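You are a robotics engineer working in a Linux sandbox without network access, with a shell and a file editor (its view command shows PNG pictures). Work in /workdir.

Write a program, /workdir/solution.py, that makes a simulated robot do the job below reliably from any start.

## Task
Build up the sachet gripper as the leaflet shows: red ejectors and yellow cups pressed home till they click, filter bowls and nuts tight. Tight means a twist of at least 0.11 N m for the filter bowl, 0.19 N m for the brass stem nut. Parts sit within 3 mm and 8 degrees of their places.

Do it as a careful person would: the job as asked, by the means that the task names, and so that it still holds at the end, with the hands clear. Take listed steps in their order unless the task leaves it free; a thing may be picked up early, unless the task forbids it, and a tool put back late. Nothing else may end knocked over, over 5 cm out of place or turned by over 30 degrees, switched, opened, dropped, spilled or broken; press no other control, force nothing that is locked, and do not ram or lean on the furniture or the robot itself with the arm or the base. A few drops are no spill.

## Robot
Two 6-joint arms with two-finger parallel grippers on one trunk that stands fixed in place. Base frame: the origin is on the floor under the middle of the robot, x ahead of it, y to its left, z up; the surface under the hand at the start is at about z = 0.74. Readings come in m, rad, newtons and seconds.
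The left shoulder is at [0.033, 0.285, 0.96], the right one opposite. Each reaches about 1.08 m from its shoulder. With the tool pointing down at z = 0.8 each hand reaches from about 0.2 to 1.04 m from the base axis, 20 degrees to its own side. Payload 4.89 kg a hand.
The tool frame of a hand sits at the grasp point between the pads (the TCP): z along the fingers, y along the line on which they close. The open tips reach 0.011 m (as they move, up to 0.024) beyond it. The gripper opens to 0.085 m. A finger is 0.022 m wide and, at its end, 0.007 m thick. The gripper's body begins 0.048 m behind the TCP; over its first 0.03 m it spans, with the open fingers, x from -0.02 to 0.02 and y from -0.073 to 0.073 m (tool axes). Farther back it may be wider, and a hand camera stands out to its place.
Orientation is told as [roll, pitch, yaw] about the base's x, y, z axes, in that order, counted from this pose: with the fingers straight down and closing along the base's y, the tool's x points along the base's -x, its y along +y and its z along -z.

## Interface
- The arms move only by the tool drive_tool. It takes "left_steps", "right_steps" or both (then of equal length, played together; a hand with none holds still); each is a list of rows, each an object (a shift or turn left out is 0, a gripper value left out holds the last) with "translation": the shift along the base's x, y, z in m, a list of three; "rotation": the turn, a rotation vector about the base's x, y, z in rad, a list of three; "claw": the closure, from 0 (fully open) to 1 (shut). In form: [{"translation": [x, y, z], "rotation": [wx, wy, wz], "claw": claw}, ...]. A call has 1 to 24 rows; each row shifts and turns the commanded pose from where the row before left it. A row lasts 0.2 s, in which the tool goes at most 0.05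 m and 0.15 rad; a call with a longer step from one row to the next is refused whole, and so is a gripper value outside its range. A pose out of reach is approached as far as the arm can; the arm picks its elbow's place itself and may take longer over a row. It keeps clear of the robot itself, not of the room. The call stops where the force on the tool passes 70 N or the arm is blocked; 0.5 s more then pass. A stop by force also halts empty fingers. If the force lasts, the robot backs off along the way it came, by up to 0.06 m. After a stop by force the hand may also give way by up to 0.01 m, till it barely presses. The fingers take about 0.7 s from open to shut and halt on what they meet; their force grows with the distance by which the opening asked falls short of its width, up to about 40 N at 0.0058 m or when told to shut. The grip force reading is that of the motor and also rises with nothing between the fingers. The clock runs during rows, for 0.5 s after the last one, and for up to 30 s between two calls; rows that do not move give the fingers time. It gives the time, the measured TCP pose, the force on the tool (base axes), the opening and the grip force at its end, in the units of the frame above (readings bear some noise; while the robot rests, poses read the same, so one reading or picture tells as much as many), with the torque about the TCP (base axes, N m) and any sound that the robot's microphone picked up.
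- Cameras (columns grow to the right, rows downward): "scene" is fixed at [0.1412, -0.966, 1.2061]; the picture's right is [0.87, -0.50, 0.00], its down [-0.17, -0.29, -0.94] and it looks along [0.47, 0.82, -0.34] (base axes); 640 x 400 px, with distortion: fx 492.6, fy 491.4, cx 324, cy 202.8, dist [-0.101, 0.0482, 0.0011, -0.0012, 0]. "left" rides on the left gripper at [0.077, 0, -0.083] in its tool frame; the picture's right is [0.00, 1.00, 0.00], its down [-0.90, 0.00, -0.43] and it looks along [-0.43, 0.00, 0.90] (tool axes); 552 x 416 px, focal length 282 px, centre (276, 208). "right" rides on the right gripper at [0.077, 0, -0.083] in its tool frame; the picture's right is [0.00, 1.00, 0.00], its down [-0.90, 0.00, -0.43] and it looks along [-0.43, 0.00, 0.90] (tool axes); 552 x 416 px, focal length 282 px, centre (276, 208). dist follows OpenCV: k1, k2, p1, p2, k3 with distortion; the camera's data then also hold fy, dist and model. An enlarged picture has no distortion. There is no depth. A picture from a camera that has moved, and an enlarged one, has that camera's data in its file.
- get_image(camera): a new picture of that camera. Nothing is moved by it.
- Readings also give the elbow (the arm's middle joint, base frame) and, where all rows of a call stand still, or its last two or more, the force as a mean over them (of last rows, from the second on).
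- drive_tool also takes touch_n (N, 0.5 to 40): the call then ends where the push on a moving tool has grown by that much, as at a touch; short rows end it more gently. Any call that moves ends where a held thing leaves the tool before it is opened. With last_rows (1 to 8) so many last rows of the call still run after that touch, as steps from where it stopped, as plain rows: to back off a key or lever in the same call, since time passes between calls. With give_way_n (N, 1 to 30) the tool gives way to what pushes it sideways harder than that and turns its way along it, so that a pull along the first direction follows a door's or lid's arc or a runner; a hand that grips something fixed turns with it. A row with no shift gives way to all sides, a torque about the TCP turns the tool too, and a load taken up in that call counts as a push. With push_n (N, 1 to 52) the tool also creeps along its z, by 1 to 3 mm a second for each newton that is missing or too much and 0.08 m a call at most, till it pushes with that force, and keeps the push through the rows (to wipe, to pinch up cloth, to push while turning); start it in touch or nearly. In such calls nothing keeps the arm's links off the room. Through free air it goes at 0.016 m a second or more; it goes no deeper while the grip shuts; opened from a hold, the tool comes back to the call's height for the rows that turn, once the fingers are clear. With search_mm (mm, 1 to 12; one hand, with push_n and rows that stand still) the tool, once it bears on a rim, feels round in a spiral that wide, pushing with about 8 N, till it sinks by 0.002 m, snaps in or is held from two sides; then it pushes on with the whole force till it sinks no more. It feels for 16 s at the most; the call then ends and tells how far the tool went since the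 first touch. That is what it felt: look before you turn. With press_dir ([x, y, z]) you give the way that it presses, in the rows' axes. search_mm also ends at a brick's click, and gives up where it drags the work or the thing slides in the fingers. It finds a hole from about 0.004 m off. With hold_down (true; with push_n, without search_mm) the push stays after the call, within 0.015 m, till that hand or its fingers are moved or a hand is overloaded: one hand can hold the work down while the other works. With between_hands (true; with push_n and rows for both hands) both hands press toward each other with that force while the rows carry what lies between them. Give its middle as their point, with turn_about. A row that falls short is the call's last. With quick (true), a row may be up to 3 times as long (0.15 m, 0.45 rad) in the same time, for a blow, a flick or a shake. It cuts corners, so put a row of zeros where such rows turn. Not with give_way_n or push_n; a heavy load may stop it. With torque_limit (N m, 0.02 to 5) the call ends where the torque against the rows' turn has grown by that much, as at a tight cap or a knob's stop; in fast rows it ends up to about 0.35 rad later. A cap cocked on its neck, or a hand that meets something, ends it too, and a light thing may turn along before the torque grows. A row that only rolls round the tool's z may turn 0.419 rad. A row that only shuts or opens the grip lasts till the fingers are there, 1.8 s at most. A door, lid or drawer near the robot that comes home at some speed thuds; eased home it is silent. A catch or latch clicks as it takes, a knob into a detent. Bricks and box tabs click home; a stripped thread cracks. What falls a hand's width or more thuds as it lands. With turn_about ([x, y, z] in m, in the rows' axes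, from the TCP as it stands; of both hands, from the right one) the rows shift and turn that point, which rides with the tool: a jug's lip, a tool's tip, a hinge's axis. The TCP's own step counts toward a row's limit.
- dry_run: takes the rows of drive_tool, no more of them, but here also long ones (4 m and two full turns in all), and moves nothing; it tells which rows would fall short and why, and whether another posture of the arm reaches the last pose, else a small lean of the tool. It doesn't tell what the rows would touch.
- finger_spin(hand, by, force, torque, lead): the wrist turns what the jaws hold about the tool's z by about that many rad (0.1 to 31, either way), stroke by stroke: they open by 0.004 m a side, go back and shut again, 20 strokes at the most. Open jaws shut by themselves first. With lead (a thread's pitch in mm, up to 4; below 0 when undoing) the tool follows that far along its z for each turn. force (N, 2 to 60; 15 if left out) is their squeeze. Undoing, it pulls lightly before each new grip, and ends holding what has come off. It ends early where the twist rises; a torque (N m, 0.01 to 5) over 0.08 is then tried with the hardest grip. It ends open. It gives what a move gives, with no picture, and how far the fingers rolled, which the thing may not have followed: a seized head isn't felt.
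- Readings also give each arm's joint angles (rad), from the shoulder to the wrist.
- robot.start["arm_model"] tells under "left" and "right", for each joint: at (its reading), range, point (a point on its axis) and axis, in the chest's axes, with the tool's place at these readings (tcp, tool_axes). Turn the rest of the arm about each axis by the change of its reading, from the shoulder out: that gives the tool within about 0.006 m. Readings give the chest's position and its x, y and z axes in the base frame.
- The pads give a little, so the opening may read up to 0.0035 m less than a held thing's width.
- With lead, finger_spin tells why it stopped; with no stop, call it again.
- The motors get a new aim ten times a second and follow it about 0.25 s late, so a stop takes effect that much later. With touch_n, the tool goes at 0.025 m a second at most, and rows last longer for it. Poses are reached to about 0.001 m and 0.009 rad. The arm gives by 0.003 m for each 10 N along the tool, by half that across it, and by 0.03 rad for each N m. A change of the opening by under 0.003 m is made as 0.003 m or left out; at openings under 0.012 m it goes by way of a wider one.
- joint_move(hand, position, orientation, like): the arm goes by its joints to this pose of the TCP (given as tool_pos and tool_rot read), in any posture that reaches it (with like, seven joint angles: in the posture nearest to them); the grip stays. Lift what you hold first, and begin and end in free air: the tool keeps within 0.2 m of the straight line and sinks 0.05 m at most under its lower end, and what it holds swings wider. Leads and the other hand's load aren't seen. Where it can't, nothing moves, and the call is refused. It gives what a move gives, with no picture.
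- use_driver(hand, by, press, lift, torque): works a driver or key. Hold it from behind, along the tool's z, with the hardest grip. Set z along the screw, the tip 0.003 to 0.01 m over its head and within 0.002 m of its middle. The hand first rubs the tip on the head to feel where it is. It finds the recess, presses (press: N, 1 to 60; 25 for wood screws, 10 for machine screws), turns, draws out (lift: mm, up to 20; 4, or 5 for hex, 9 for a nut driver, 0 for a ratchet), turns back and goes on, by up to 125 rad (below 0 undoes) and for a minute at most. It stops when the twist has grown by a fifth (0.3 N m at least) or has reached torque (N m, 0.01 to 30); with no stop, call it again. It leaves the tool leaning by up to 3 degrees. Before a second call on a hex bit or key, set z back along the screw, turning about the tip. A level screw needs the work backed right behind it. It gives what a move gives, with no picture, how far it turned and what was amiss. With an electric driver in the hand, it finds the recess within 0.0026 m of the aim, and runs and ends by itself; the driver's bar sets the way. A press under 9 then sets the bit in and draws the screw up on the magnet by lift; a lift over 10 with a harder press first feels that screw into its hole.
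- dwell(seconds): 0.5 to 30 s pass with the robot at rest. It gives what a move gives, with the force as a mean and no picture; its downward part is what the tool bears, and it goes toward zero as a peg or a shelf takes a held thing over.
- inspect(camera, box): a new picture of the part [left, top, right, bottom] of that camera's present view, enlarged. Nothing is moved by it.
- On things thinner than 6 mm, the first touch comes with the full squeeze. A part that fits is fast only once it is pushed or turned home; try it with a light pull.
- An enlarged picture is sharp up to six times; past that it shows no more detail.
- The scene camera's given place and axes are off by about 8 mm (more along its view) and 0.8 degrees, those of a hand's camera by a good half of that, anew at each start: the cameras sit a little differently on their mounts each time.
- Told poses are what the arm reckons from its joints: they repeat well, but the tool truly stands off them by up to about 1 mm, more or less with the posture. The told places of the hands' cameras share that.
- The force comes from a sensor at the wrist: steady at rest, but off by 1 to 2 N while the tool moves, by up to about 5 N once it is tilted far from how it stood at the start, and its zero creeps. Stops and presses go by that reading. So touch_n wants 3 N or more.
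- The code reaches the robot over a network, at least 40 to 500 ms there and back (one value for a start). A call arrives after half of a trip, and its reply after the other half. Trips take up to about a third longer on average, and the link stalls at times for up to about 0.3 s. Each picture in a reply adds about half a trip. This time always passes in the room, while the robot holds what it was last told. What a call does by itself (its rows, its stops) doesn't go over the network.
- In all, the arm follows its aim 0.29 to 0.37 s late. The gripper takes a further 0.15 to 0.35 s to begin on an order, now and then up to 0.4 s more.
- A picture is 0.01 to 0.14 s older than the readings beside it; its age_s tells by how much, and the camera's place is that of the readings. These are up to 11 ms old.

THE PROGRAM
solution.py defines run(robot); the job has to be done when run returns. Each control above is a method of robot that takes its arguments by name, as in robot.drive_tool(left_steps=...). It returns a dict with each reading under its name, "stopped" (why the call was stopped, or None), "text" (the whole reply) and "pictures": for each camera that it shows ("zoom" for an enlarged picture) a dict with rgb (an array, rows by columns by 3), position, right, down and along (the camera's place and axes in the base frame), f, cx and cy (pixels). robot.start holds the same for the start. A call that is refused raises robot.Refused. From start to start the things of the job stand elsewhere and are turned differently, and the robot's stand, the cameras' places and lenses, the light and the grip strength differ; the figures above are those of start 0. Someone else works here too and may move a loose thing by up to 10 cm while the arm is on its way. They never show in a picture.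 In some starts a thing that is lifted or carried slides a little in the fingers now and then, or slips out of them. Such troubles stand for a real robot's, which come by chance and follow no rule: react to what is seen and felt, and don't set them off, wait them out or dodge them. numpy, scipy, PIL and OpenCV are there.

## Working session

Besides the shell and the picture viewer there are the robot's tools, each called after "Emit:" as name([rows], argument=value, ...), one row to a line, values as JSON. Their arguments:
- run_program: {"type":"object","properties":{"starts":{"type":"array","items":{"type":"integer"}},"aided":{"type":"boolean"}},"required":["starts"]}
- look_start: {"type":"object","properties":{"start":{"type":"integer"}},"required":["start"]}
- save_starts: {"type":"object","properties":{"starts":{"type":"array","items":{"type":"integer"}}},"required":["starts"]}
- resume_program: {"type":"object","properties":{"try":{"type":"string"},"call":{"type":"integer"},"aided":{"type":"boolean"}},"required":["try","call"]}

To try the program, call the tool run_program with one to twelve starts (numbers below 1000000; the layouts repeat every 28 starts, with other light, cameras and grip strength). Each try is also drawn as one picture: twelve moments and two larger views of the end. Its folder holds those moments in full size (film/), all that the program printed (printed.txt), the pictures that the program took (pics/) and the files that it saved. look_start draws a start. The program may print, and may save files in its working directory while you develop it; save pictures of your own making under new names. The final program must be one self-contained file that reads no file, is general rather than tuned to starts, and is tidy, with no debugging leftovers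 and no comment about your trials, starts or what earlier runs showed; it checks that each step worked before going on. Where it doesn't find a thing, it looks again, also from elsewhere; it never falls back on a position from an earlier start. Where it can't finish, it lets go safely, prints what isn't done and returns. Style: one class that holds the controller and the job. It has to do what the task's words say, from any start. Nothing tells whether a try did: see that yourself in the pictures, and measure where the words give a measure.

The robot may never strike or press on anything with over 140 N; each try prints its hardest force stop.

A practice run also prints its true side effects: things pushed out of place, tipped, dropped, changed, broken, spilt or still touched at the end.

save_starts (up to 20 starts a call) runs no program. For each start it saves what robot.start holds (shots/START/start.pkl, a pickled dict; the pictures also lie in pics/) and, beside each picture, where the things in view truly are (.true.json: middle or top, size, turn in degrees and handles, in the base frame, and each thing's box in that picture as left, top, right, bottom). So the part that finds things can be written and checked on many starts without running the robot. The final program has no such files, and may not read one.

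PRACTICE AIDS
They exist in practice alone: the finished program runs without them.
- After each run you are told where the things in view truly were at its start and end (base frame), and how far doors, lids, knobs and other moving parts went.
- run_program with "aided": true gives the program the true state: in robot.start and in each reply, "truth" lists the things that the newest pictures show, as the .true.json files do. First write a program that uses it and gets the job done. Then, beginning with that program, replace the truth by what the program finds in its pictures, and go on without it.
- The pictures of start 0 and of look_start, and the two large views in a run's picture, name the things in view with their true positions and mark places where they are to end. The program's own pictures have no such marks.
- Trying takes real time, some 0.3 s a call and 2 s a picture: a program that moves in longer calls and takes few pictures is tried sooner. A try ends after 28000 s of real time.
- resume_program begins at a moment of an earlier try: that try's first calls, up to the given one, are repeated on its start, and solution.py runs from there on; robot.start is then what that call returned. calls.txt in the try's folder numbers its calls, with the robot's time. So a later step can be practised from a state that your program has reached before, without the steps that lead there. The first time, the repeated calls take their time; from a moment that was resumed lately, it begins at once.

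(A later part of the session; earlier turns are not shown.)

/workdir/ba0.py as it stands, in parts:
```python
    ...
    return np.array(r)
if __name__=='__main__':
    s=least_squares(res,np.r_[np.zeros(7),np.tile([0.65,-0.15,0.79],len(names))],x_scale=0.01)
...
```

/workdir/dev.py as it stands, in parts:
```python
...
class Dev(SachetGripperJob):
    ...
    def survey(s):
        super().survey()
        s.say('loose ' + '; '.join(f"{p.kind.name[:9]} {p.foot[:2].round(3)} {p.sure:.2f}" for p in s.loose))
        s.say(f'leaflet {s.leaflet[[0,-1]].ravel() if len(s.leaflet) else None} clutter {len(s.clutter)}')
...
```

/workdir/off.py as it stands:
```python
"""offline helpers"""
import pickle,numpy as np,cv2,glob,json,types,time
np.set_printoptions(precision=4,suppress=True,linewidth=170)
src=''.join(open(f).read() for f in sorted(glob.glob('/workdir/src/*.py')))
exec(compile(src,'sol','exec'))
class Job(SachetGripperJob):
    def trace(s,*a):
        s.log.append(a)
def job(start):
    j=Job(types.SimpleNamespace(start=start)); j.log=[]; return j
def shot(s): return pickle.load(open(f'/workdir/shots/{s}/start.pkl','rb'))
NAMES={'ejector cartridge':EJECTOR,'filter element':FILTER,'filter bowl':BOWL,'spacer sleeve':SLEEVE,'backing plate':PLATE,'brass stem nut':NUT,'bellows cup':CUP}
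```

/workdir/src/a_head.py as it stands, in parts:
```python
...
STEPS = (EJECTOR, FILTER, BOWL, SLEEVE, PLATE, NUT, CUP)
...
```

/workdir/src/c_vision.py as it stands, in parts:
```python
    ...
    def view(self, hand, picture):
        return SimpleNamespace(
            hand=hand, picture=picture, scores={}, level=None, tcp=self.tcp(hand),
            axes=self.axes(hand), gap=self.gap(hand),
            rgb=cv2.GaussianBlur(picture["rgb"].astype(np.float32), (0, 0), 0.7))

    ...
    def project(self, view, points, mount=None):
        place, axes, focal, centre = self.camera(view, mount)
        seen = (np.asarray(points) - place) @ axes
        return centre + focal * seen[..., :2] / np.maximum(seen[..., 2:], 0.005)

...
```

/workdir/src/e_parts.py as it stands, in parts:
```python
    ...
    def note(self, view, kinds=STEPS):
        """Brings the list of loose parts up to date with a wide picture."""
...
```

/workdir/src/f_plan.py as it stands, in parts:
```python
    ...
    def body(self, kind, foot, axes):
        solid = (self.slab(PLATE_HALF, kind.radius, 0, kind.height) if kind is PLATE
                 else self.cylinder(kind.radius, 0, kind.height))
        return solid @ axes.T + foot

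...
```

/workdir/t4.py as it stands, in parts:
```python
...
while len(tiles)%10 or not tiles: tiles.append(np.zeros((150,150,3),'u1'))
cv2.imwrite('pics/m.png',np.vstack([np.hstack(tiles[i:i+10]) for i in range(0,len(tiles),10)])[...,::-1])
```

```bash
cd /workdir && ls runs/010_start0 && wc runs/010_start0/log.txt && grep -v '^\[[0-9]* [0-9]*s\]   \.' runs/010_start0/log.txt | cut -c1-260 | head -220
```

```text
calls.txt
film
film.png
log.txt
pics
printed.txt
solution.py
views.pkl
  548  9646 67424 runs/010_start0/log.txt
[34 38s] mount right [ 0.002  -0.0022 -0.0032 -0.0091 -0.0127 -0.0104 -0.0005  0.6276 -0.1499 -0.0004] 0.6101 60
[59 70s] mount left [-0.0045  0.0012 -0.0086  0.0095  0.0014 -0.0004  0.0001  0.6284 -0.1515 -0.0052] 0.7551 41
[59 70s] loose filter bo [ 0.465 -0.112] 1.00; filter bo [ 0.728 -0.16 ] 1.00; ejector [ 0.529 -0.208] 1.00; ejector [0.574 0.056] 1.00; ejector [0.69  0.223] 1.00; spacer sl [0.477 0.113] 1.00; spacer sl [0.528 0.109] 1.00; spacer sl [ 0.813 -0.148] 0.93; ste
[59 70s] leaflet [ 0.8541 -0.405   0.8633  0.055 ] clutter 6439
[61 75s] grasp left {kind=ejector foot=[ 0.5291 -0.2092  0.74  ] quality=1.0 shown=1 cover=0.9235 spill=0.0 sure=1.0} {cost=0.0002 room=0.0137 yaw=-0.1745 pitch=0.0 gap=0.034}
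[63 78s] look v22 {kind=ejector foot=[ 0.5287 -0.2089  0.74  ] quality=1.0 shown=1 cover=0.849 spill=0.0} [-0.0004  0.0003  0.    ]
[66 81s] in hand v23 {kind=ejector pitch=0.0 foot=[-0.0002  0.      0.0449]} [-0.0019  0.0033  0.055   0.0006] 0.9457
[69 85s] in hand v24 {kind=ejector pitch=0.0 foot=[-0.0002  0.      0.0449]} [-0.0018  0.0031  0.0338  0.0006] 0.9545
[72 90s] enter ejector -0.0064
[73 92s] snap -0.0004
[76 96s] fitted v25 {kind=ejector foot=[ 0.6282 -0.2371  0.779 ] quality=1.0 shown=1 cover=0.858 spill=0.0} [ 0.0002 -0.0006  0.    ]
[79 99s] grasp left {kind=ejector foot=[0.5756 0.0549 0.74  ] quality=1.0 shown=1 cover=0.9469 spill=0.0 sure=1.0} {cost=0.7503 room=0.007 yaw=0.0 pitch=0.0 gap=0.034}
[81 101s] look v27 {kind=ejector foot=[0.5747 0.0552 0.74  ] quality=1.0 shown=1 cover=0.8669 spill=0.0} [-0.0009  0.0003  0.    ]
[84 105s] in hand v28 {kind=ejector pitch=0.0 foot=[ 0.0005 -0.      0.045 ]} [-0.0021  0.0034  0.1034  0.0006] 0.9362
[87 109s] in hand v29 {kind=ejector pitch=0.0 foot=[ 0.0005 -0.      0.045 ]} [-0.0021  0.0033  0.0588  0.0006] 0.9468
[90 114s] enter ejector -0.0068
[91 116s] snap -0.0007
[94 120s] fitted v30 {kind=ejector foot=[ 0.6282 -0.1516  0.779 ] quality=1.0 shown=1 cover=0.8558 spill=0.0} [-0.0002 -0.0001  0.    ]
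[97 124s] grasp left {kind=ejector foot=[0.6917 0.221  0.74  ] quality=1.0 shown=1 cover=0.9227 spill=0.0 sure=1.0} {cost=0.75 room=0.007 yaw=-0.0 pitch=0.0 gap=0.034}
[99 126s] look v32 {kind=ejector foot=[0.6918 0.2213 0.74  ] quality=1.0 shown=1 cover=0.8525 spill=0.0} [0.0001 0.0003 0.    ]
[102 130s] in hand v33 {kind=ejector pitch=0.0 foot=[ 0.0003 -0.      0.0447]} [-0.002   0.0029  0.0502  0.0006] 0.9444
[105 134s] in hand v34 {kind=ejector pitch=0.0 foot=[ 0.0003 -0.      0.0447]} [-0.002   0.0031  0.0584  0.0006] 0.956
[108 139s] enter ejector 0.0028
[111 146s] enter ejector -0.0073
[112 149s] snap -0.0005
[115 152s] fitted v35 {kind=ejector foot=[ 0.6286 -0.0663  0.779 ] quality=1.0 shown=1 cover=0.8582 spill=0.0} [-0.0002  0.0002  0.    ]
[118 155s] grasp left {kind=filter element foot=[0.7166 0.1551 0.74  ] quality=0.9167 shown=1 cover=0.6898 spill=0.0 sure=0.9033} {cost=0.0003 room=0.0141 yaw=-0.0 pitch=0.0 gap=0.03}
[120 158s] look v37 {kind=filter element foot=[0.7166 0.155  0.74  ] quality=0.8735 shown=1 cover=0.7501 spill=0.0622} [-0.     -0.0002  0.    ]
[123 162s] in hand v38 {kind=filter element pitch=0.0 foot=[-0.     0.     0.042]} [ 0.0002 -0.0011 -0.0489  0.0004] 0.5083
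[126 166s] in hand v39 {kind=filter element pitch=0.0 foot=[-0.     0.     0.042]} [ 0.0011 -0.0025 -0.0557  0.0003] 0.4455
[129 170s] enter filter element -0.0002
[132 173s] fitted v40 {kind=filter element foot=[ 0.6709 -0.0665  0.795 ] quality=0.6532 shown=1 cover=0.8298 spill=0.1477} [0.     0.0002 0.    ]
[134 175s] grasp left {kind=filter element foot=[0.7232 0.0417 0.74  ] quality=0.8542 shown=1 cover=0.7291 spill=0.0 sure=0.8542} {cost=0.001 room=0.0141 yaw=0.1745 pitch=0.0 gap=0.03}
[136 178s] look v42 {kind=filter element foot=[0.7234 0.0417 0.74  ] quality=0.8503 shown=1 cover=0.8284 spill=0.0} [ 0.0003 -0.      0.    ]
[139 181s] in hand v43 {kind=filter element pitch=0.0 foot=[-0.0002 -0.      0.0422]} [-0.     -0.0003 -0.0449  0.0005] 0.6462
[142 185s] in hand v44 {kind=filter element pitch=0.0 foot=[-0.0002 -0.      0.0422]} [ 0.0014 -0.0027 -0.0543  0.0003] 0.6316
[144 189s] enter filter element -0.0
[147 191s] fitted v45 {kind=filter element foot=[ 0.6703 -0.1515  0.795 ] quality=0.621 shown=1 cover=0.8403 spill=0.1844} [-0.      0.0002  0.    ]
[151 201s] grasp right {kind=filter element foot=[0.7456 0.0839 0.74  ] quality=0.7708 shown=1 cover=0.7963 spill=0.0 sure=0.7708} {cost=0.0005 room=0.0384 yaw=0.3491 pitch=0.0 gap=0.03}
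[153 203s] look v47 {kind=filter element foot=[0.7455 0.0838 0.74  ] quality=0.8391 shown=1 cover=0.8758 spill=0.0} [-0.0001 -0.0002  0.    ]
[156 207s] in hand v48 {kind=filter element pitch=0.0 foot=[-0.0003  0.      0.0418]} [-0.0009 -0.0001  0.0329 -0.0001] 0.4769
[159 211s] in hand v49 {kind=filter element pitch=0.0 foot=[-0.0003  0.      0.0418]} [ 0.0015 -0.0021 -0.0533 -0.0001] 0.6016
[161 214s] enter filter element -0.0001
[164 217s] fitted v50 {kind=filter element foot=[ 0.6694 -0.2348  0.795 ] quality=0.7344 shown=1 cover=0.8583 spill=0.2073} [-0.0002  0.0001  0.    ]
[166 219s] grasp right {kind=filter bowl foot=[ 0.7642 -0.0306  0.74  ] quality=1.0 shown=1 cover=0.989 spill=0.0 sure=1.0} {cost=0.0003 room=0.029 yaw=0.3491 pitch=0.0 gap=0.047}
[168 221s] look v52 {kind=filter bowl foot=[ 0.7642 -0.0306  0.74  ] quality=0.0 shown=1 cover=0.0 spill=0.0} [0. 0. 0.]
[174 227s] grasp right {kind=filter bowl foot=[0.7202 0.0049 0.74  ] quality=1.0 shown=1 cover=0.9881 spill=0.0 sure=1.0} {cost=0.0003 room=0.0219 yaw=0.3491 pitch=0.0 gap=0.047}
[176 229s] look v55 {kind=filter bowl foot=[0.7202 0.0049 0.74  ] quality=0.9833 shown=1 cover=0.9351 spill=0.0} [-0.0001 -0.      0.    ]
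[179 233s] in hand v56 {kind=filter bowl pitch=0.0 foot=[0.0002 0.     0.0572]} [-0.0048  0.0051 -0.0222 -0.0003] 0.9888
[182 236s] in hand v57 {kind=filter bowl pitch=0.0 foot=[0.0002 0.     0.0572]} [-0.0045  0.0052 -0.0069 -0.0003] 0.9888
[185 242s] enter filter bowl 0.0001
[188 251s] stroke 5.7 18.85
[191 260s] stroke 11.39 18.85
[194 273s] stroke 17.09 18.85
[197 282s] stroke 18.55 18.85
[203 291s] fitted v58 {kind=filter bowl foot=[ 0.6705 -0.0648  0.795 ] quality=1.0 shown=1 cover=0.9347 spill=0.0} [0.0008 0.0002 0.    ]
[205 294s] grasp right {kind=filter bowl foot=[ 0.7268 -0.1607  0.74  ] quality=1.0 shown=1 cover=1.0 spill=0.0 sure=1.0} {cost=0.0008 room=0.0128 yaw=2.7925 pitch=0.0 gap=0.047}
[207 296s] look v60 {kind=filter bowl foot=[ 0.7279 -0.1609  0.74  ] quality=1.0 shown=1 cover=0.9578 spill=0.161} [ 0.0011 -0.0003  0.    ]
[210 300s] in hand v61 {kind=filter bowl pitch=0.0 foot=[ 0.0005 -0.      0.0562]} [-0.0035  0.0035 -0.0234 -0.0001] 0.9405
[213 303s] in hand v62 {kind=filter bowl pitch=0.0 foot=[ 0.0005 -0.      0.0562]} [-0.004   0.005  -0.0031 -0.0001] 1.0
[216 308s] enter filter bowl 0.0003
[219 316s] stroke 5.7 18.85
[222 326s] stroke 11.4 18.85
[225 339s] stroke 17.09 18.85
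[228 348s] stroke 18.56 18.85
[234 359s] fitted v63 {kind=filter bowl foot=[ 0.6705 -0.235   0.795 ] quality=1.0 shown=1 cover=0.9336 spill=0.0} [ 0.001  -0.0001  0.    ]
[236 361s] grasp right {kind=filter bowl foot=[ 0.4657 -0.112   0.74  ] quality=1.0 shown=1 cover=0.9405 spill=0.0 sure=1.0} {cost=0.0004 room=0.015 yaw=2.618 pitch=0.0 gap=0.047}
[238 363s] look v65 {kind=filter bowl foot=[ 0.4658 -0.1124  0.74  ] quality=1.0 shown=1 cover=0.929 spill=0.0} [ 0.     -0.0004  0.    ]
[241 367s] in hand v66 {kind=filter bowl pitch=0.0 foot=[ 0.0007 -0.      0.0567]} [-0.0048  0.0055 -0.0302 -0.0001] 0.9889
[244 371s] in hand v67 {kind=filter bowl pitch=0.0 foot=[ 0.0007 -0.      0.0567]} [-0.0045  0.0054 -0.0198 -0.0001] 1.0
[246 375s] enter filter bowl 0.0005
[249 385s] stroke 5.7 18.85
[252 395s] stroke 11.41 18.85
[255 405s] stroke 17.1 18.85
[258 413s] stroke 18.81 18.85
[264 423s] fitted v68 {kind=filter bowl foot=[ 0.6703 -0.1507  0.795 ] quality=1.0 shown=1 cover=0.9333 spill=0.0} [ 0.0007 -0.0007  0.    ]
[266 427s] grasp right {kind=spacer sleeve foot=[ 0.8114 -0.1472  0.74  ] quality=0.9167 shown=1 cover=0.9774 spill=0.0 sure=0.9167} {cost=0.0001 room=0.0125 yaw=0.5236 pitch=0.0 gap=0.038}
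[268 430s] look v70 {kind=spacer sleeve foot=[ 0.8115 -0.1475  0.74  ] quality=1.0 shown=1 cover=0.9691 spill=0.0} [ 0.     -0.0004  0.    ]
[271 433s] in hand v71 {kind=spacer sleeve pitch=0.0 foot=[-0.0003  0.      0.0302]} [ 0.0026 -0.0026 -0.1625  0.    ] 0.9595
[274 437s] in hand v72 {kind=spacer sleeve pitch=0.0 foot=[-0.0003  0.      0.0302]} [ 0.0026 -0.0027 -0.1945  0.    ] 0.9868
[276 442s] enter spacer sleeve 0.0001
[279 445s] fitted v73 {kind=spacer sleeve foot=[ 0.5858 -0.2351  0.795 ] quality=0.8421 shown=1 cover=0.7747 spill=0.0} [ 0.0002 -0.0002  0.    ]
[281 448s] grasp right {kind=spacer sleeve foot=[0.5285 0.109  0.74  ] quality=1.0 shown=1 cover=0.9713 spill=0.0 sure=1.0} {cost=0.9328 room=0.0058 yaw=1.3963 pitch=0.0 gap=0.038}
[283 450s] look v75 {kind=spacer sleeve foot=[0.5283 0.1087 0.74  ] quality=1.0 shown=1 cover=0.9388 spill=0.0} [-0.0003 -0.0003  0.    ]
[286 454s] in hand v76 {kind=spacer sleeve pitch=0.0 foot=[0.0001 0.     0.0303]} [ 0.0032 -0.0034 -0.1852 -0.    ] 0.9487
[289 458s] in hand v77 {kind=spacer sleeve pitch=0.0 foot=[0.0001 0.     0.0303]} [ 0.003  -0.0032 -0.2019  0.    ] 0.9747
[292 462s] enter spacer sleeve 0.0372
[294 472s] enter spacer sleeve -0.0002
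[297 475s] fitted v78 {kind=spacer sleeve foot=[ 0.5857 -0.0655  0.795 ] quality=0.883 shown=1 cover=0.7758 spill=0.0} [ 0.0001 -0.0006  0.    ]
[299 477s] grasp right {kind=spacer sleeve foot=[0.4772 0.1123 0.74  ] quality=1.0 shown=1 cover=0.9553 spill=0.0 sure=1.0} {cost=1.0022 room=0.0053 yaw=1.5708 pitch=0.0 gap=0.038}
[301 480s] look v80 {kind=spacer sleeve foot=[0.477 0.112 0.74 ] quality=1.0 shown=1 cover=0.9153 spill=0.0} [-0.0002 -0.0003  0.    ]
[304 483s] in hand v81 {kind=spacer sleeve pitch=0.0 foot=[-0.0004 -0.      0.0302]} [ 0.0018  0.001  -0.3087 -0.0001] 0.7534
[307 489s] in hand v82 {kind=spacer sleeve pitch=0.0 foot=[-0.0004 -0.      0.0302]} [ 0.001  -0.0006 -0.1228 -0.    ] 0.9859
[309 494s] enter spacer sleeve 0.0001
[312 496s] fitted v83 {kind=spacer sleeve foot=[ 0.5859 -0.1497  0.795 ] quality=0.8737 shown=1 cover=0.7736 spill=0.0} [0.0003 0.0002 0.    ]
[314 500s] grasp right {kind=backing plate foot=[ 0.5799 -0.3543  0.752 ] quality=0.7935 shown=0.9929 cover=0.9932 spill=0.0301 sure=0.7641} {cost=21.0006 room=-0.008 yaw=1.3993 pitch=0.0 gap=0.052}
[316 502s] look v85 {kind=backing plate foot=[ 0.5799 -0.3547  0.752 ] quality=0.8182 shown=0.9568 cover=0.9819 spill=0.0114} [-0.     -0.0004  0.    ]
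[319 505s] in hand v86 {kind=backing plate pitch=0.0 foot=[-0.     -0.      0.0233]} [ 0.0002  0.0002 -0.0018 -0.0001] 0.7799
[323 512s] in hand v87 {kind=backing plate pitch=0.0 foot=[-0.     -0.      0.0233]} [0.0002 0.002  0.0238 0.0002] 0.6687
[326 517s] enter backing plate -0.0001
[329 520s] fitted v88 {kind=backing plate foot=[ 0.5861 -0.15    0.817 ] quality=0.776 shown=1 cover=0.9351 spill=0.0049} [ 0.0005 -0.0002  0.    ]
[331 522s] grasp right {kind=stem nut foot=[ 0.4898 -0.3103  0.74  ] quality=1.0 shown=1 cover=0.8851 spill=0.0 sure=1.0} {cost=0.0003 room=0.0288 yaw=1.5708 pitch=0.0 gap=0.044}
[333 524s] look v90 {kind=stem nut foot=[ 0.4899 -0.3103  0.74  ] quality=0.975 shown=1 cover=0.9063 spill=0.0} [ 0.0001 -0.0001  0.    ]
[336 528s] in hand v91 {kind=stem nut pitch=0.0 foot=[-0.0004 -0.      0.0282]} [-0.002   0.0028  0.0406 -0.0002] 0.9176
[339 531s] in hand v92 {kind=stem nut pitch=0.0 foot=[-0.0004 -0.      0.0282]} [-0.003   0.0038  0.0333 -0.0002] 0.8953
[341 535s] enter stem nut -0.0001
[344 545s] stroke 5.7 37.7
[347 555s] stroke 11.4 37.7
[350 566s] stroke 17.1 37.7
[353 577s] stroke 22.8 37.7
[356 588s] stroke 28.5 37.7
[359 598s] stroke 34.2 37.7
[362 607s] stroke 38.1 37.7
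[368 616s] fitted v93 {kind=stem nut foot=[ 0.5854 -0.235   0.825 ] quality=0.5417 shown=1 cover=0.6945 spill=0.0} [-0.0002 -0.0001  0.    ]
[370 621s] grasp right {kind=stem nut foot=[ 0.7268 -0.2717  0.74  ] quality=1.0 shown=1 cover=0.8876 spill=0.0 sure=1.0} {cost=0.0254 room=0.014 yaw=2.4435 pitch=0.0 gap=0.044}
[373 625s] look v95 {kind=stem nut foot=[ 0.7275 -0.2718  0.74  ] quality=1.0 shown=1 cover=0.8948 spill=0.0} [ 0.0006 -0.0001  0.    ]
[376 629s] in hand v96 {kind=stem nut pitch=0.0 foot=[ 0.0001 -0.      0.0284]} [-0.0024  0.0029  0.0282 -0.0002] 0.9479
[379 636s] in hand v97 {kind=stem nut pitch=0.0 foot=[ 0.0001 -0.      0.0284]} [-0.0029  0.0035  0.035  -0.0002] 0.9175
[381 639s] enter stem nut -0.0001
[384 649s] stroke 5.7 37.7
[387 660s] stroke 11.4 37.7
[390 671s] stroke 17.09 37.7
[393 683s] stroke 22.79 37.7
[396 694s] stroke 28.49 37.7
[399 704s] stroke 34.19 37.7
[402 713s] stroke 37.76 37.7
[408 722s] fitted v98 {kind=stem nut foot=[ 0.5857 -0.1501  0.825 ] quality=0.5167 shown=1 cover=0.6855 spill=0.0} [ 0.0001 -0.0002  0.    ]
[410 725s] grasp right {kind=stem nut foot=[ 0.4755 -0.2015  0.74  ] quality=1.0 shown=1 cover=0.8881 spill=0.0 sure=1.0} {cost=0.8243 room=0.0065 yaw=1.5708 pitch=0.0 gap=0.044}
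[412 727s] look v100 {kind=stem nut foot=[ 0.4752 -0.2015  0.74  ] quality=1.0 shown=1 cover=0.9062 spill=0.0} [-0.0003 -0.      0.    ]
[415 731s] in hand v101 {kind=stem nut pitch=0.0 foot=[0.0002 0.     0.0277]} [-0.0021  0.0029  0.0397 -0.0001] 0.9398
[418 734s] in hand v102 {kind=stem nut pitch=0.0 foot=[0.0002 0.     0.0277]} [-0.0024  0.0031  0.0309 -0.0003] 0.9412
[421 739s] enter stem nut 0.0
[424 749s] stroke 5.7 37.7
[427 759s] stroke 11.4 37.7
[430 769s] stroke 17.1 37.7
[433 778s] stroke 22.8 37.7
[436 789s] stroke 28.49 37.7
[439 799s] stroke 34.19 37.7
[442 809s] stroke 37.83 37.7
[448 819s] fitted v103 {kind=stem nut foot=[ 0.5857 -0.0654  0.825 ] quality=0.5083 shown=1 cover=0.6869 spill=0.0} [ 0.     -0.0005  0.    ]
[450 822s] grasp right {kind=cup foot=[ 0.6889 -0.4057  0.74  ] quality=0.9259 shown=1 cover=0.9961 spill=0.0 sure=0.9259} {cost=0.0 room=0.0447 yaw=0.6981 pitch=0.0 gap=0.046}
[452 824s] look v105 {kind=cup foot=[ 0.6888 -0.4057  0.74  ] quality=1.0 shown=1 cover=0.9997 spill=0.0} [-0.0001 -0.      0.    ]
[455 828s] in hand v106 {kind=cup pitch=0.0 foot=[-0.0002 -0.      0.0275]} [ 0.0005 -0.0005  0.0122  0.    ] 0.7568
[458 832s] in hand v107 {kind=cup pitch=0.0 foot=[-0.0002 -0.      0.0275]} [ 0.0005 -0.0007 -0.0231  0.0001] 0.6164
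[461 837s] enter cup -0.0068
[462 839s] snap -0.0001
[465 842s] fitted v108 {kind=cup foot=[ 0.5857 -0.1503  0.841 ] quality=0.5667 shown=1 cover=0.9978 spill=0.3959} [ 0.0001 -0.0005  0.    ]
[468 846s] grasp right {kind=cup foot=[ 0.6855 -0.5509  0.74  ] quality=0.963 shown=1 cover=0.9895 spill=0.0 sure=0.963} {cost=0.0002 room=0.0501 yaw=0.8727 pitch=0.0 gap=0.046}
[470 848s] look v110 {kind=cup foot=[ 0.6849 -0.5506  0.74  ] quality=0.975 shown=1 cover=0.8518 spill=0.0} [-0.0005  0.0003  0.    ]
[473 852s] in hand v111 {kind=cup pitch=0.0 foot=[ 0.0005 -0.      0.0285]} [ 0.0028 -0.0026 -0.1197 -0.    ] 0.8219
[476 856s] in hand v112 {kind=cup pitch=0.0 foot=[ 0.0005 -0.      0.0285]} [ 0.0014 -0.0017 -0.0484  0.0002] 0.5972
[479 862s] enter cup -0.0067
[480 864s] snap -0.0003
[483 867s] fitted v113 {kind=cup foot=[ 0.5858 -0.2347  0.841 ] quality=0.5417 shown=1 cover=0.9998 spill=0.3937} [0.0003 0.0001 0.    ]
[486 871s] grasp right {kind=cup foot=[ 0.8469 -0.5005  0.74  ] quality=0.963 shown=1 cover=0.9912 spill=0.0 sure=0.963} {cost=0.0009 room=0.049 yaw=0.6981 pitch=0.0 gap=0.046}
[488 872s] look v115 {kind=cup foot=[ 0.8467 -0.5003  0.74  ] quality=0.9917 shown=1 cover=0.9074 spill=0.0} [-0.0002  0.0002  0.    ]
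[491 877s] in hand v116 {kind=cup pitch=0.0 foot=[ 0.0003 -0.      0.0273]} [ 0.0002 -0.      0.0399 -0.0001] 0.7606
[494 882s] in hand v117 {kind=cup pitch=0.0 foot=[ 0.0003 -0.      0.0273]} [ 0.0012 -0.0013 -0.0377  0.0003] 0.5139
[497 887s] enter cup -0.0069
[498 889s] snap -0.0002
[501 892s] fitted v118 {kind=cup foot=[ 0.5858 -0.0651  0.841 ] quality=0.8917 shown=1 cover=0.9993 spill=0.0922} [ 0.0001 -0.0002  0.    ]
[503 896s] real 1151
```

View /workdir/runs/010_start0/film.png

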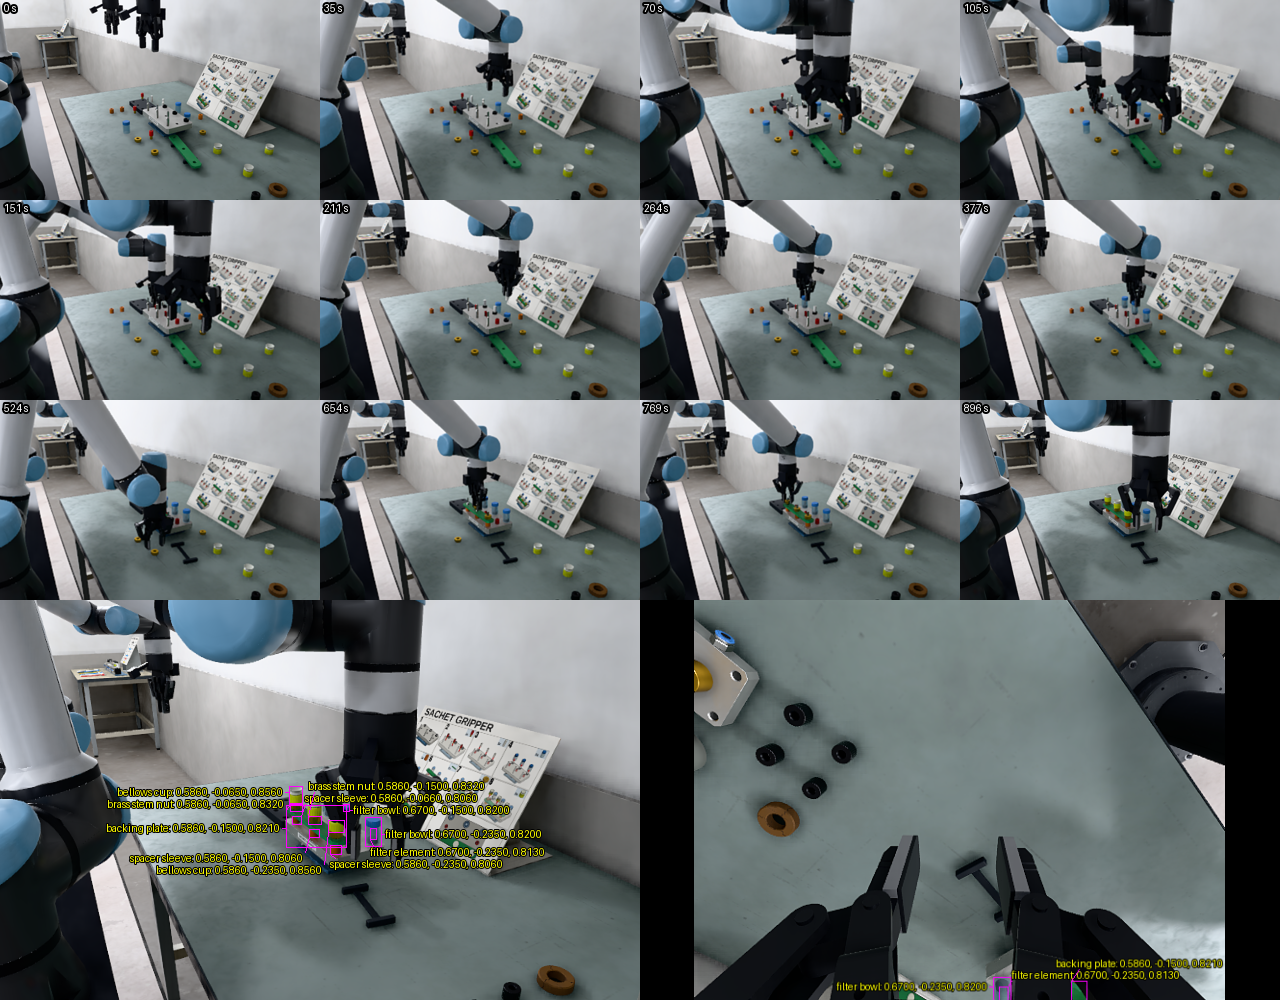

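```bash
cd /workdir && sed -n '/^\[182 /,/^\[203 /p;/^\[359 /,/^\[368 /p' runs/010_start0/log.txt | cut -c1-330; grep -n 'loose' runs/010_start0/log.txt
```

```text
[182 236s] in hand v57 {kind=filter bowl pitch=0.0 foot=[0.0002 0.     0.0572]} [-0.0045  0.0052 -0.0069 -0.0003] 0.9888
[183 236s]   . r n=2  p=[0.6692, -0.0643, 0.8938] r=[0.002, 0.0, 0.262] F=[0.0, 0.0, 0.2] Mz=0.0 g=0.0288/39.6 
[184 238s]   . r n=1  p=[0.6702, -0.065, 0.8928] r=[0.004, 0.004, 0.262] F=[0.0, 0.6, 0.0] Mz=0.0 g=0.0288/39.9 
[185 239s]   . r n=8 {'touch_n': 4} p=[0.6685, -0.0652, 0.8583] r=[0.0, -0.003, 0.262] F=[0.5, 0.6, 1.1] Mz=0.01 g=0.0288/39.9 stopped in row 8 (right hand): the force on the tool changed by as much as was asked; the commanded pose now lies on the row's line, as far along as the tool got
[185 242s] enter filter bowl 0.0001
[186 242s]   . r n=9  p=[0.6696, -0.0655, 0.8583] r=[-0.002, -0.004, -3.1] F=[0.1, 0.2, 0.3] Mz=0.01 g=0.0376/0.0 
[187 245s]   . r n=2  p=[0.6695, -0.0649, 0.8584] r=[-0.003, 0.0, -3.094] F=[-0.6, 0.7, -0.3] Mz=0.03 g=0.0288/18.2 
[188 246s]   . r n=14 {'torque_limit': 0.08, 'push_n': 4} p=[0.6696, -0.0651, 0.8563] r=[-0.003, -0.002, -2.513] F=[-0.4, -0.5, 2.7] Mz=0.03 g=0.0288/18.5 
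[188 251s] stroke 5.7 18.85
[189 251s]   . r n=15  p=[0.6692, -0.0651, 0.8552] r=[0.002, 0.001, -3.1] F=[-0.3, 0.0, -0.1] Mz=0.02 g=0.0372/0.0 
[190 255s]   . r n=2  p=[0.6697, -0.0649, 0.8554] r=[-0.003, 0.005, -3.093] F=[-0.4, -0.5, 0.1] Mz=-0.01 g=0.0288/15.1 
[191 256s]   . r n=14 {'torque_limit': 0.08} p=[0.6701, -0.0647, 0.8537] r=[-0.005, 0.002, -2.509] F=[-0.6, 0.2, 0.2] Mz=0.03 g=0.0288/15.2 
[191 260s] stroke 11.39 18.85
[192 260s]   . r n=15  p=[0.6695, -0.0644, 0.8558] r=[-0.003, -0.002, -3.098] F=[0.0, 0.3, -0.6] Mz=0.0 g=0.0372/0.1 
[193 264s]   . r n=2  p=[0.6693, -0.0651, 0.8539] r=[-0.004, 0.002, -3.098] F=[-1.0, 0.4, 0.4] Mz=0.01 g=0.0288/15.0 
[194 266s]   . r n=14 {'torque_limit': 0.08} p=[0.6696, -0.065, 0.8522] r=[-0.005, 0.0, -2.514] F=[0.4, 1.0, -2.1] Mz=0.03 g=0.0288/14.6 
[194 273s] stroke 17.09 18.85
[195 273s]   . r n=15  p=[0.67, -0.0648, 0.8548] r=[0.0, 0.0, -3.1] F=[-0.1, -0.1, -0.6] Mz=0.01 g=0.0367/0.1 
[196 277s]   . r n=2  p=[0.6693, -0.065, 0.8515] r=[-0.002, 0.0, -3.1] F=[0.3, 0.4, 2.6] Mz=-0.01 g=0.0288/14.3 
[197 280s]   . r n=14 {'torque_limit': 0.08} p=[0.6694, -0.0649, 0.8511] r=[-0.003, 0.0, 1.73] F=[0.8, 0.1, 0.6] Mz=-0.09 g=0.0288/14.2 stopped in row 5 (right hand): the torque grew by the amount asked; the commanded pose is now the measured one
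[197 282s] stroke 18.55 18.85
[198 282s]   . r n=5  p=[0.6695, -0.0648, 0.851] r=[-0.002, -0.002, -3.089] F=[-0.1, 1.0, 0.2] Mz=0.02 g=0.0367/0.0 
[199 284s]   . r n=2  p=[0.6695, -0.0648, 0.8522] r=[-0.002, 0.0, -3.098] F=[-0.4, -0.3, -0.4] Mz=0.02 g=0.0283/39.8 
[200 285s]   . r n=24 {'torque_limit': 0.22} p=[0.6695, -0.0648, 0.8521] r=[-0.002, 0.0, 2.844] F=[-0.3, 0.4, -0.4] Mz=-0.2 g=0.0283/40.5 stopped in row 8 (right hand): the torque grew by the amount asked; the commanded pose is now the measured one
[201 289s]   . r n=1  p=[0.6695, -0.0648, 0.8521] r=[-0.002, 0.0, 2.857] F=[-0.1, 0.4, -0.2] Mz=-0.01 g=0.0397/0.1 
[202 290s]   . r n=2  p=[0.6695, -0.0648, 0.9149] r=[-0.003, 0.0, 2.855] F=[0.6, 0.0, -0.9] Mz=0.0 g=0.0397/0.0 
[203 291s] fitted v58 {kind=filter bowl foot=[ 0.6705 -0.0648  0.795 ] quality=1.0 shown=1 cover=0.9347 spill=0.0} [0.0008 0.0002 0.    ]
[359 594s]   . r n=14 {'torque_limit': 0.08} p=[0.5857, -0.235, 0.8535] r=[0.002, 0.005, -2.752] F=[-0.5, 0.0, -0.1] Mz=0.03 g=0.0248/10.0 
[359 598s] stroke 34.2 37.7
[360 598s]   . r n=15  p=[0.5859, -0.2346, 0.8548] r=[0.002, 0.003, 2.943] F=[0.5, 0.0, -0.4] Mz=0.01 g=0.0344/0.0 
[361 602s]   . r n=2  p=[0.5857, -0.2349, 0.8535] r=[0.0, 0.003, 2.943] F=[0.9, 1.2, 0.3] Mz=-0.02 g=0.0252/11.4 
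[362 604s]   . r n=14 {'torque_limit': 0.08} p=[0.5859, -0.2349, 0.8526] r=[-0.002, -0.002, -0.953] F=[-0.4, 0.9, -0.4] Mz=-0.05 g=0.0248/10.6 stopped in row 11 (right hand): the torque grew by the amount asked; the commanded pose is now the measured one
[362 607s] stroke 38.1 37.7
[363 607s]   . r n=5  p=[0.586, -0.2348, 0.8528] r=[0.0, -0.002, 0.557] F=[0.0, 1.0, 0.0] Mz=0.01 g=0.0344/0.0 
[364 609s]   . r n=2  p=[0.5859, -0.2347, 0.8529] r=[0.0, -0.002, 0.544] F=[-0.4, 1.0, 0.3] Mz=0.06 g=0.026/39.7 
[365 611s]   . r n=24 {'torque_limit': 0.33} p=[0.5854, -0.2348, 0.8528] r=[0.002, -0.004, 0.002] F=[0.7, 0.9, 0.2] Mz=-0.26 g=0.0248/39.7 stopped in row 10 (right hand): the torque grew by the amount asked; the commanded pose is now the measured one
[366 614s]   . r n=1  p=[0.5854, -0.2348, 0.8529] r=[0.001, -0.004, 0.012] F=[0.0, 0.5, 0.4] Mz=0.0 g=0.0359/0.0 
[367 615s]   . r n=2  p=[0.5852, -0.2349, 0.9152] r=[0.001, -0.004, 0.012] F=[0.1, 0.2, -0.2] Mz=-0.01 g=0.0359/0.1 
[368 616s] fitted v93 {kind=stem nut foot=[ 0.5854 -0.235   0.825 ] quality=0.5417 shown=1 cover=0.6945 spill=0.0} [-0.0002 -0.0001  0.    ]
43:[59 70s] loose filter bo [ 0.465 -0.112] 1.00; filter bo [ 0.728 -0.16 ] 1.00; ejector [ 0.529 -0.208] 1.00; ejector [0.574 0.056] 1.00; ejector [0.69  0.223] 1.00; spacer sl [0.477 0.113] 1.00; spacer sl [0.528 0.109] 1.00; spacer sl [ 0.813 -0.148] 0.93; stem nut [ 0.476 -0.202] 1.00; stem nut [ 0.728 -0.273] 0.95; filter el [0.717 0.155] 0.96; filter el [0.722 0.044] 0.79; filter el [0.745 0.084] 0.74; backing p [ 0.579 -0.355] 0.47; cup [ 0.685 -0.552] 0.96; cup [ 0.69  -0.407] 0.96; stem nut [ 0.49  -0.311] 1.00; filter bo [ 0.764 -0.031] 1.00; filter el [0.275 0.194] 0.54; cup [ 0.849 -0.503] 1.00; backing p [ 0.575 -0.382] 0.46
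```

```bash
cd /workdir && sed -n '/^\[105 /,/^\[112 /p;/^\[289 /,/^\[297 /p;/^\[314 /,/^\[329 /p' runs/010_start0/log.txt | cut -c1-400; cat runs/010_start0/printed.txt | tail
```

```text
[105 134s] in hand v34 {kind=ejector pitch=0.0 foot=[ 0.0003 -0.      0.0447]} [-0.002   0.0031  0.0584  0.0006] 0.956
[106 134s]   . l n=3  p=[0.6296, -0.0664, 0.8444] r=[-0.002, 0.002, 0.0] F=[0.2, 0.1, -0.2] Mz=0.03 g=0.016/39.7 
[107 136s]   . l n=3 {'touch_n': 4} p=[0.6297, -0.0666, 0.8386] r=[0.005, -0.003, 0.0] F=[0.1, -0.2, 0.9] Mz=0.02 g=0.016/39.6 stopped in row 3 (left hand): the force on the tool changed by as much as was asked; the commanded pose now lies on the row's line, as far along as the tool got
[108 137s]   . l n=6 {'push_n': 12} p=[0.6295, -0.0667, 0.8385] r=[0.007, -0.003, 0.0] F=[-2.7, 1.6, 12.1] Mz=0.02 g=0.016/39.9 
[108 139s] enter ejector 0.0028
[109 139s]   . l n=3 {'push_n': 9, 'search_mm': 3} p=[0.628, -0.0658, 0.8291] r=[-0.009, -0.012, 0.0] F=[0.8, -0.2, 1.8] Mz=-0.02 g=0.016/39.9 the left tool went since the first touch: [-0.0015, 0.0006, -0.0096]; stopped in row 3 (left hand): it sank and bears again, or is held from two sides; the commanded pose is now the measured one
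[110 143s]   . l n=1 {'touch_n': 4} p=[0.6287, -0.0664, 0.8304] r=[0.0, 0.003, 0.0] F=[0.1, 0.4, -0.9] Mz=0.0 g=0.016/40.2 stopped in row 1 (left hand): the force on the tool changed by as much as was asked; the commanded pose now lies on the row's line, as far along as the tool got
[111 144s]   . l n=6 {'push_n': 12} p=[0.6283, -0.0664, 0.8284] r=[-0.003, -0.003, 0.0] F=[-3.6, 2.5, 12.8] Mz=0.01 g=0.016/40.3 
[111 146s] enter ejector -0.0073
[112 146s]   . l n=8 {'push_n': 27} p=[0.6283, -0.0665, 0.8232] r=[-0.003, -0.005, 0.0] F=[-7.1, 5.2, 28.5] Mz=0.0 g=0.016/40.1 heard: snap
[289 458s] in hand v77 {kind=spacer sleeve pitch=0.0 foot=[0.0001 0.     0.0303]} [ 0.003  -0.0032 -0.2019  0.    ] 0.9747
[290 458s]   . r n=1  p=[0.5851, -0.0651, 0.8909] r=[0.001, -0.003, 0.788] F=[-0.6, 0.3, 0.2] Mz=0.01 g=0.0199/39.6 
[291 459s]   . r n=1  p=[0.5859, -0.0638, 0.8898] r=[0.003, -0.005, 0.788] F=[0.4, -0.4, 0.2] Mz=0.01 g=0.0199/39.9 
[292 460s]   . r n=14 {'touch_n': 4} p=[0.5866, -0.0646, 0.8625] r=[0.002, 0.005, 0.779] F=[-0.5, -0.1, -0.1] Mz=0.0 g=0.0199/39.9 stopped in row 8 (right hand): the force on the tool changed by as much as was asked; the commanded pose now lies on the row's line, as far along as the tool got
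[292 462s] enter spacer sleeve 0.0372
[293 462s]   . r n=3 {'push_n': 9, 'search_mm': 3} p=[0.5858, -0.0654, 0.8251] r=[0.0, -0.005, 0.778] F=[-0.2, 0.6, 0.5] Mz=0.01 g=0.0199/39.4 the right tool went since the first touch: [-0.0004, -0.0008, 0.0001]; stopped in row 3 (right hand): it sank and bears again, or is held from two sides; the commanded pose is now the measured one
[294 471s]   . r n=1 {'touch_n': 4} p=[0.5858, -0.0653, 0.8251] r=[-0.002, -0.003, 0.78] F=[0.0, 0.5, 0.6] Mz=0.0 g=0.0199/40.1 stopped in row 1 (right hand): the force on the tool changed by as much as was asked; the commanded pose now lies on the row's line, as far along as the tool got
[294 472s] enter spacer sleeve -0.0002
[295 472s]   . r n=1  p=[0.5857, -0.0653, 0.8251] r=[-0.002, -0.003, 0.78] F=[0.0, 0.5, 0.0] Mz=0.0 g=0.0296/0.0 
[296 474s]   . r n=2  p=[0.5859, -0.0652, 0.9148] r=[0.003, 0.004, 0.779] F=[-0.2, 0.4, -0.2] Mz=-0.01 g=0.0296/0.0 
[297 475s] fitted v78 {kind=spacer sleeve foot=[ 0.5857 -0.0655  0.795 ] quality=0.883 shown=1 cover=0.7758 spill=0.0} [ 0.0001 -0.0006  0.    ]
[314 500s] grasp right {kind=backing plate foot=[ 0.5799 -0.3543  0.752 ] quality=0.7935 shown=0.9929 cover=0.9932 spill=0.0301 sure=0.7641} {cost=21.0006 room=-0.008 yaw=1.3993 pitch=0.0 gap=0.052}
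[315 500s]   . r n=3  p=[0.5806, -0.3538, 0.7967] r=[0.005, -0.003, 1.403] F=[0.1, 0.7, -0.3] Mz=0.0 g=0.0521/0.0 
[316 502s] look v85 {kind=backing plate foot=[ 0.5799 -0.3547  0.752 ] quality=0.8182 shown=0.9568 cover=0.9819 spill=0.0114} [-0.     -0.0004  0.    ]
[317 502s]   . r n=3 {'touch_n': 6} p=[0.5797, -0.3547, 0.7754] r=[-0.005, -0.002, 1.394] F=[0.0, -0.1, 0.5] Mz=0.01 g=0.0521/0.1 
[318 504s]   . r n=1  p=[0.5797, -0.3547, 0.7753] r=[-0.007, -0.002, 1.394] F=[-0.2, 0.0, 0.3] Mz=0.02 g=0.034/40.2 
[319 505s] in hand v86 {kind=backing plate pitch=0.0 foot=[-0.     -0.      0.0233]} [ 0.0002  0.0002 -0.0018 -0.0001] 0.7799
[320 505s]   . r n=8  p=[0.534, -0.3736, 0.7792] r=[0.004, 0.003, 1.395] F=[-0.1, -0.1, -2.1] Mz=0.0 g=0.034/40.3 
[321 508s]   . r n=5  p=[0.5328, -0.3737, 0.9086] r=[0.005, 0.003, 1.395] F=[-0.6, 0.2, -1.9] Mz=-0.01 g=0.034/39.5 
[322 510s]   . r n=5  p=[0.5857, -0.1493, 0.9079] r=[-0.009, -0.002, 1.569] F=[0.0, -0.4, -1.8] Mz=0.0 g=0.034/40.1 
[323 512s] in hand v87 {kind=backing plate pitch=0.0 foot=[-0.     -0.      0.0233]} [0.0002 0.002  0.0238 0.0002] 0.6687
[324 512s]   . r n=1  p=[0.5855, -0.1509, 0.8835] r=[0.002, -0.005, 1.569] F=[0.3, 0.4, -1.7] Mz=0.0 g=0.034/39.4 
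[325 513s]   . r n=1  p=[0.5859, -0.1495, 0.8832] r=[0.007, 0.003, 1.578] F=[0.3, 0.2, -1.4] Mz=0.01 g=0.034/40.0 
[326 514s]   . r n=10 {'touch_n': 4} p=[0.5864, -0.1497, 0.8402] r=[-0.005, 0.0, 1.569] F=[-0.1, 0.1, 0.2] Mz=0.04 g=0.034/39.4 stopped in row 10 (right hand): the force on the tool changed by as much as was asked; the commanded pose now lies on the row's line, as far along as the tool got
[326 517s] enter backing plate -0.0001
[327 517s]   . r n=1  p=[0.5864, -0.1497, 0.8402] r=[-0.005, 0.0, 1.569] F=[0.1, 0.5, 0.3] Mz=0.01 g=0.0447/0.0 
[328 518s]   . r n=2  p=[0.5855, -0.1493, 0.915] r=[0.0, 0.002, 1.567] F=[0.3, 0.3, -0.7] Mz=-0.01 g=0.0447/0.0 
[329 520s] fitted v88 {kind=backing plate foot=[ 0.5861 -0.15    0.817 ] quality=0.776 shown=1 cover=0.9351 spill=0.0049} [ 0.0005 -0.0002  0.    ]
done 19
```

```bash
cd /workdir && cat > rv.py <<'EOF'
"""offline replay of the views of a run"""
from off import *
def load(run):
    d=pickle.load(open(glob.glob(f'/workdir/runs/{run}*/views.pkl')[0],'rb'))
    j=job(shot(0)); j.mount=d['mount']; j.tint=d['tint']; j.sites=d['sites']; j.leaflet=d['leaflet']; j.clutter=d['clutter']
    j.d=d
    return j
def getview(j,i):
    s=j.d['views'][i]; rgb=cv2.imdecode(s['png'],1); pic=dict(s['pic'],rgb=rgb)
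    v=j.view(s['hand'],pic); v.tcp=s['tcp']; v.axes=s['axes']; v.gap=s['gap']; v.tags=s['tags']; v.n=s['n']; v.id=i
    j.done=[(STEPS[k],x) for k,x in s['done']]
    return v
def draw(j,v,solids,col=(255,0,255),im=None):
    im=v.picture['rgb'].copy() if im is None else im
    for s in solids:
        cv2.polylines(im,[cv2.convexHull((j.project(v,s)*8).astype(np.int32))],True,col,1,cv2.LINE_AA,3)
    return im
def sheet(ims,cols,out,scale=1.0):
    ims=[cv2.resize(i,(int(552*scale),int(416*scale)),interpolation=cv2.INTER_AREA) for i in ims]
    while len(ims)%cols: ims.append(np.zeros_like(ims[0]))
    cv2.imwrite(out,np.vstack([np.hstack(ims[i:i+cols]) for i in range(0,len(ims),cols)])[...,::-1])
if __name__=='__main__':
    import sys
    j=load(sys.argv[1]); ims=[]
    for i in sys.argv[4:]:
        v=getview(j,int(i)); im=v.picture['rgb'].copy(); cv2.putText(im,f'v{i}',(4,22),0,0.8,(255,255,0),2); ims.append(im)
    sheet(ims,int(sys.argv[2]),'pics/m.png',float(sys.argv[3]))
EOF
cat > t5.py <<'EOF'
from rv import *
j=load('010'); ims=[]
for i in range(7):
    v=getview(j,i); j.loose=[]; j.note(v)
    im=v.picture['rgb'].copy()
    for p in j.loose:
        im=draw(j,v,[j.body(p.kind,p.foot,p.axes)],im=im); u=j.project(v,p.foot); cv2.putText(im,f'{p.sure:.2f}',(int(u[0])+8,int(u[1])),0,0.4,(255,255,0))
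    ims.append(im)
sheet(ims,3,'pics/m.png')
EOF
python3 t5.py
```

```text
(no output)
```

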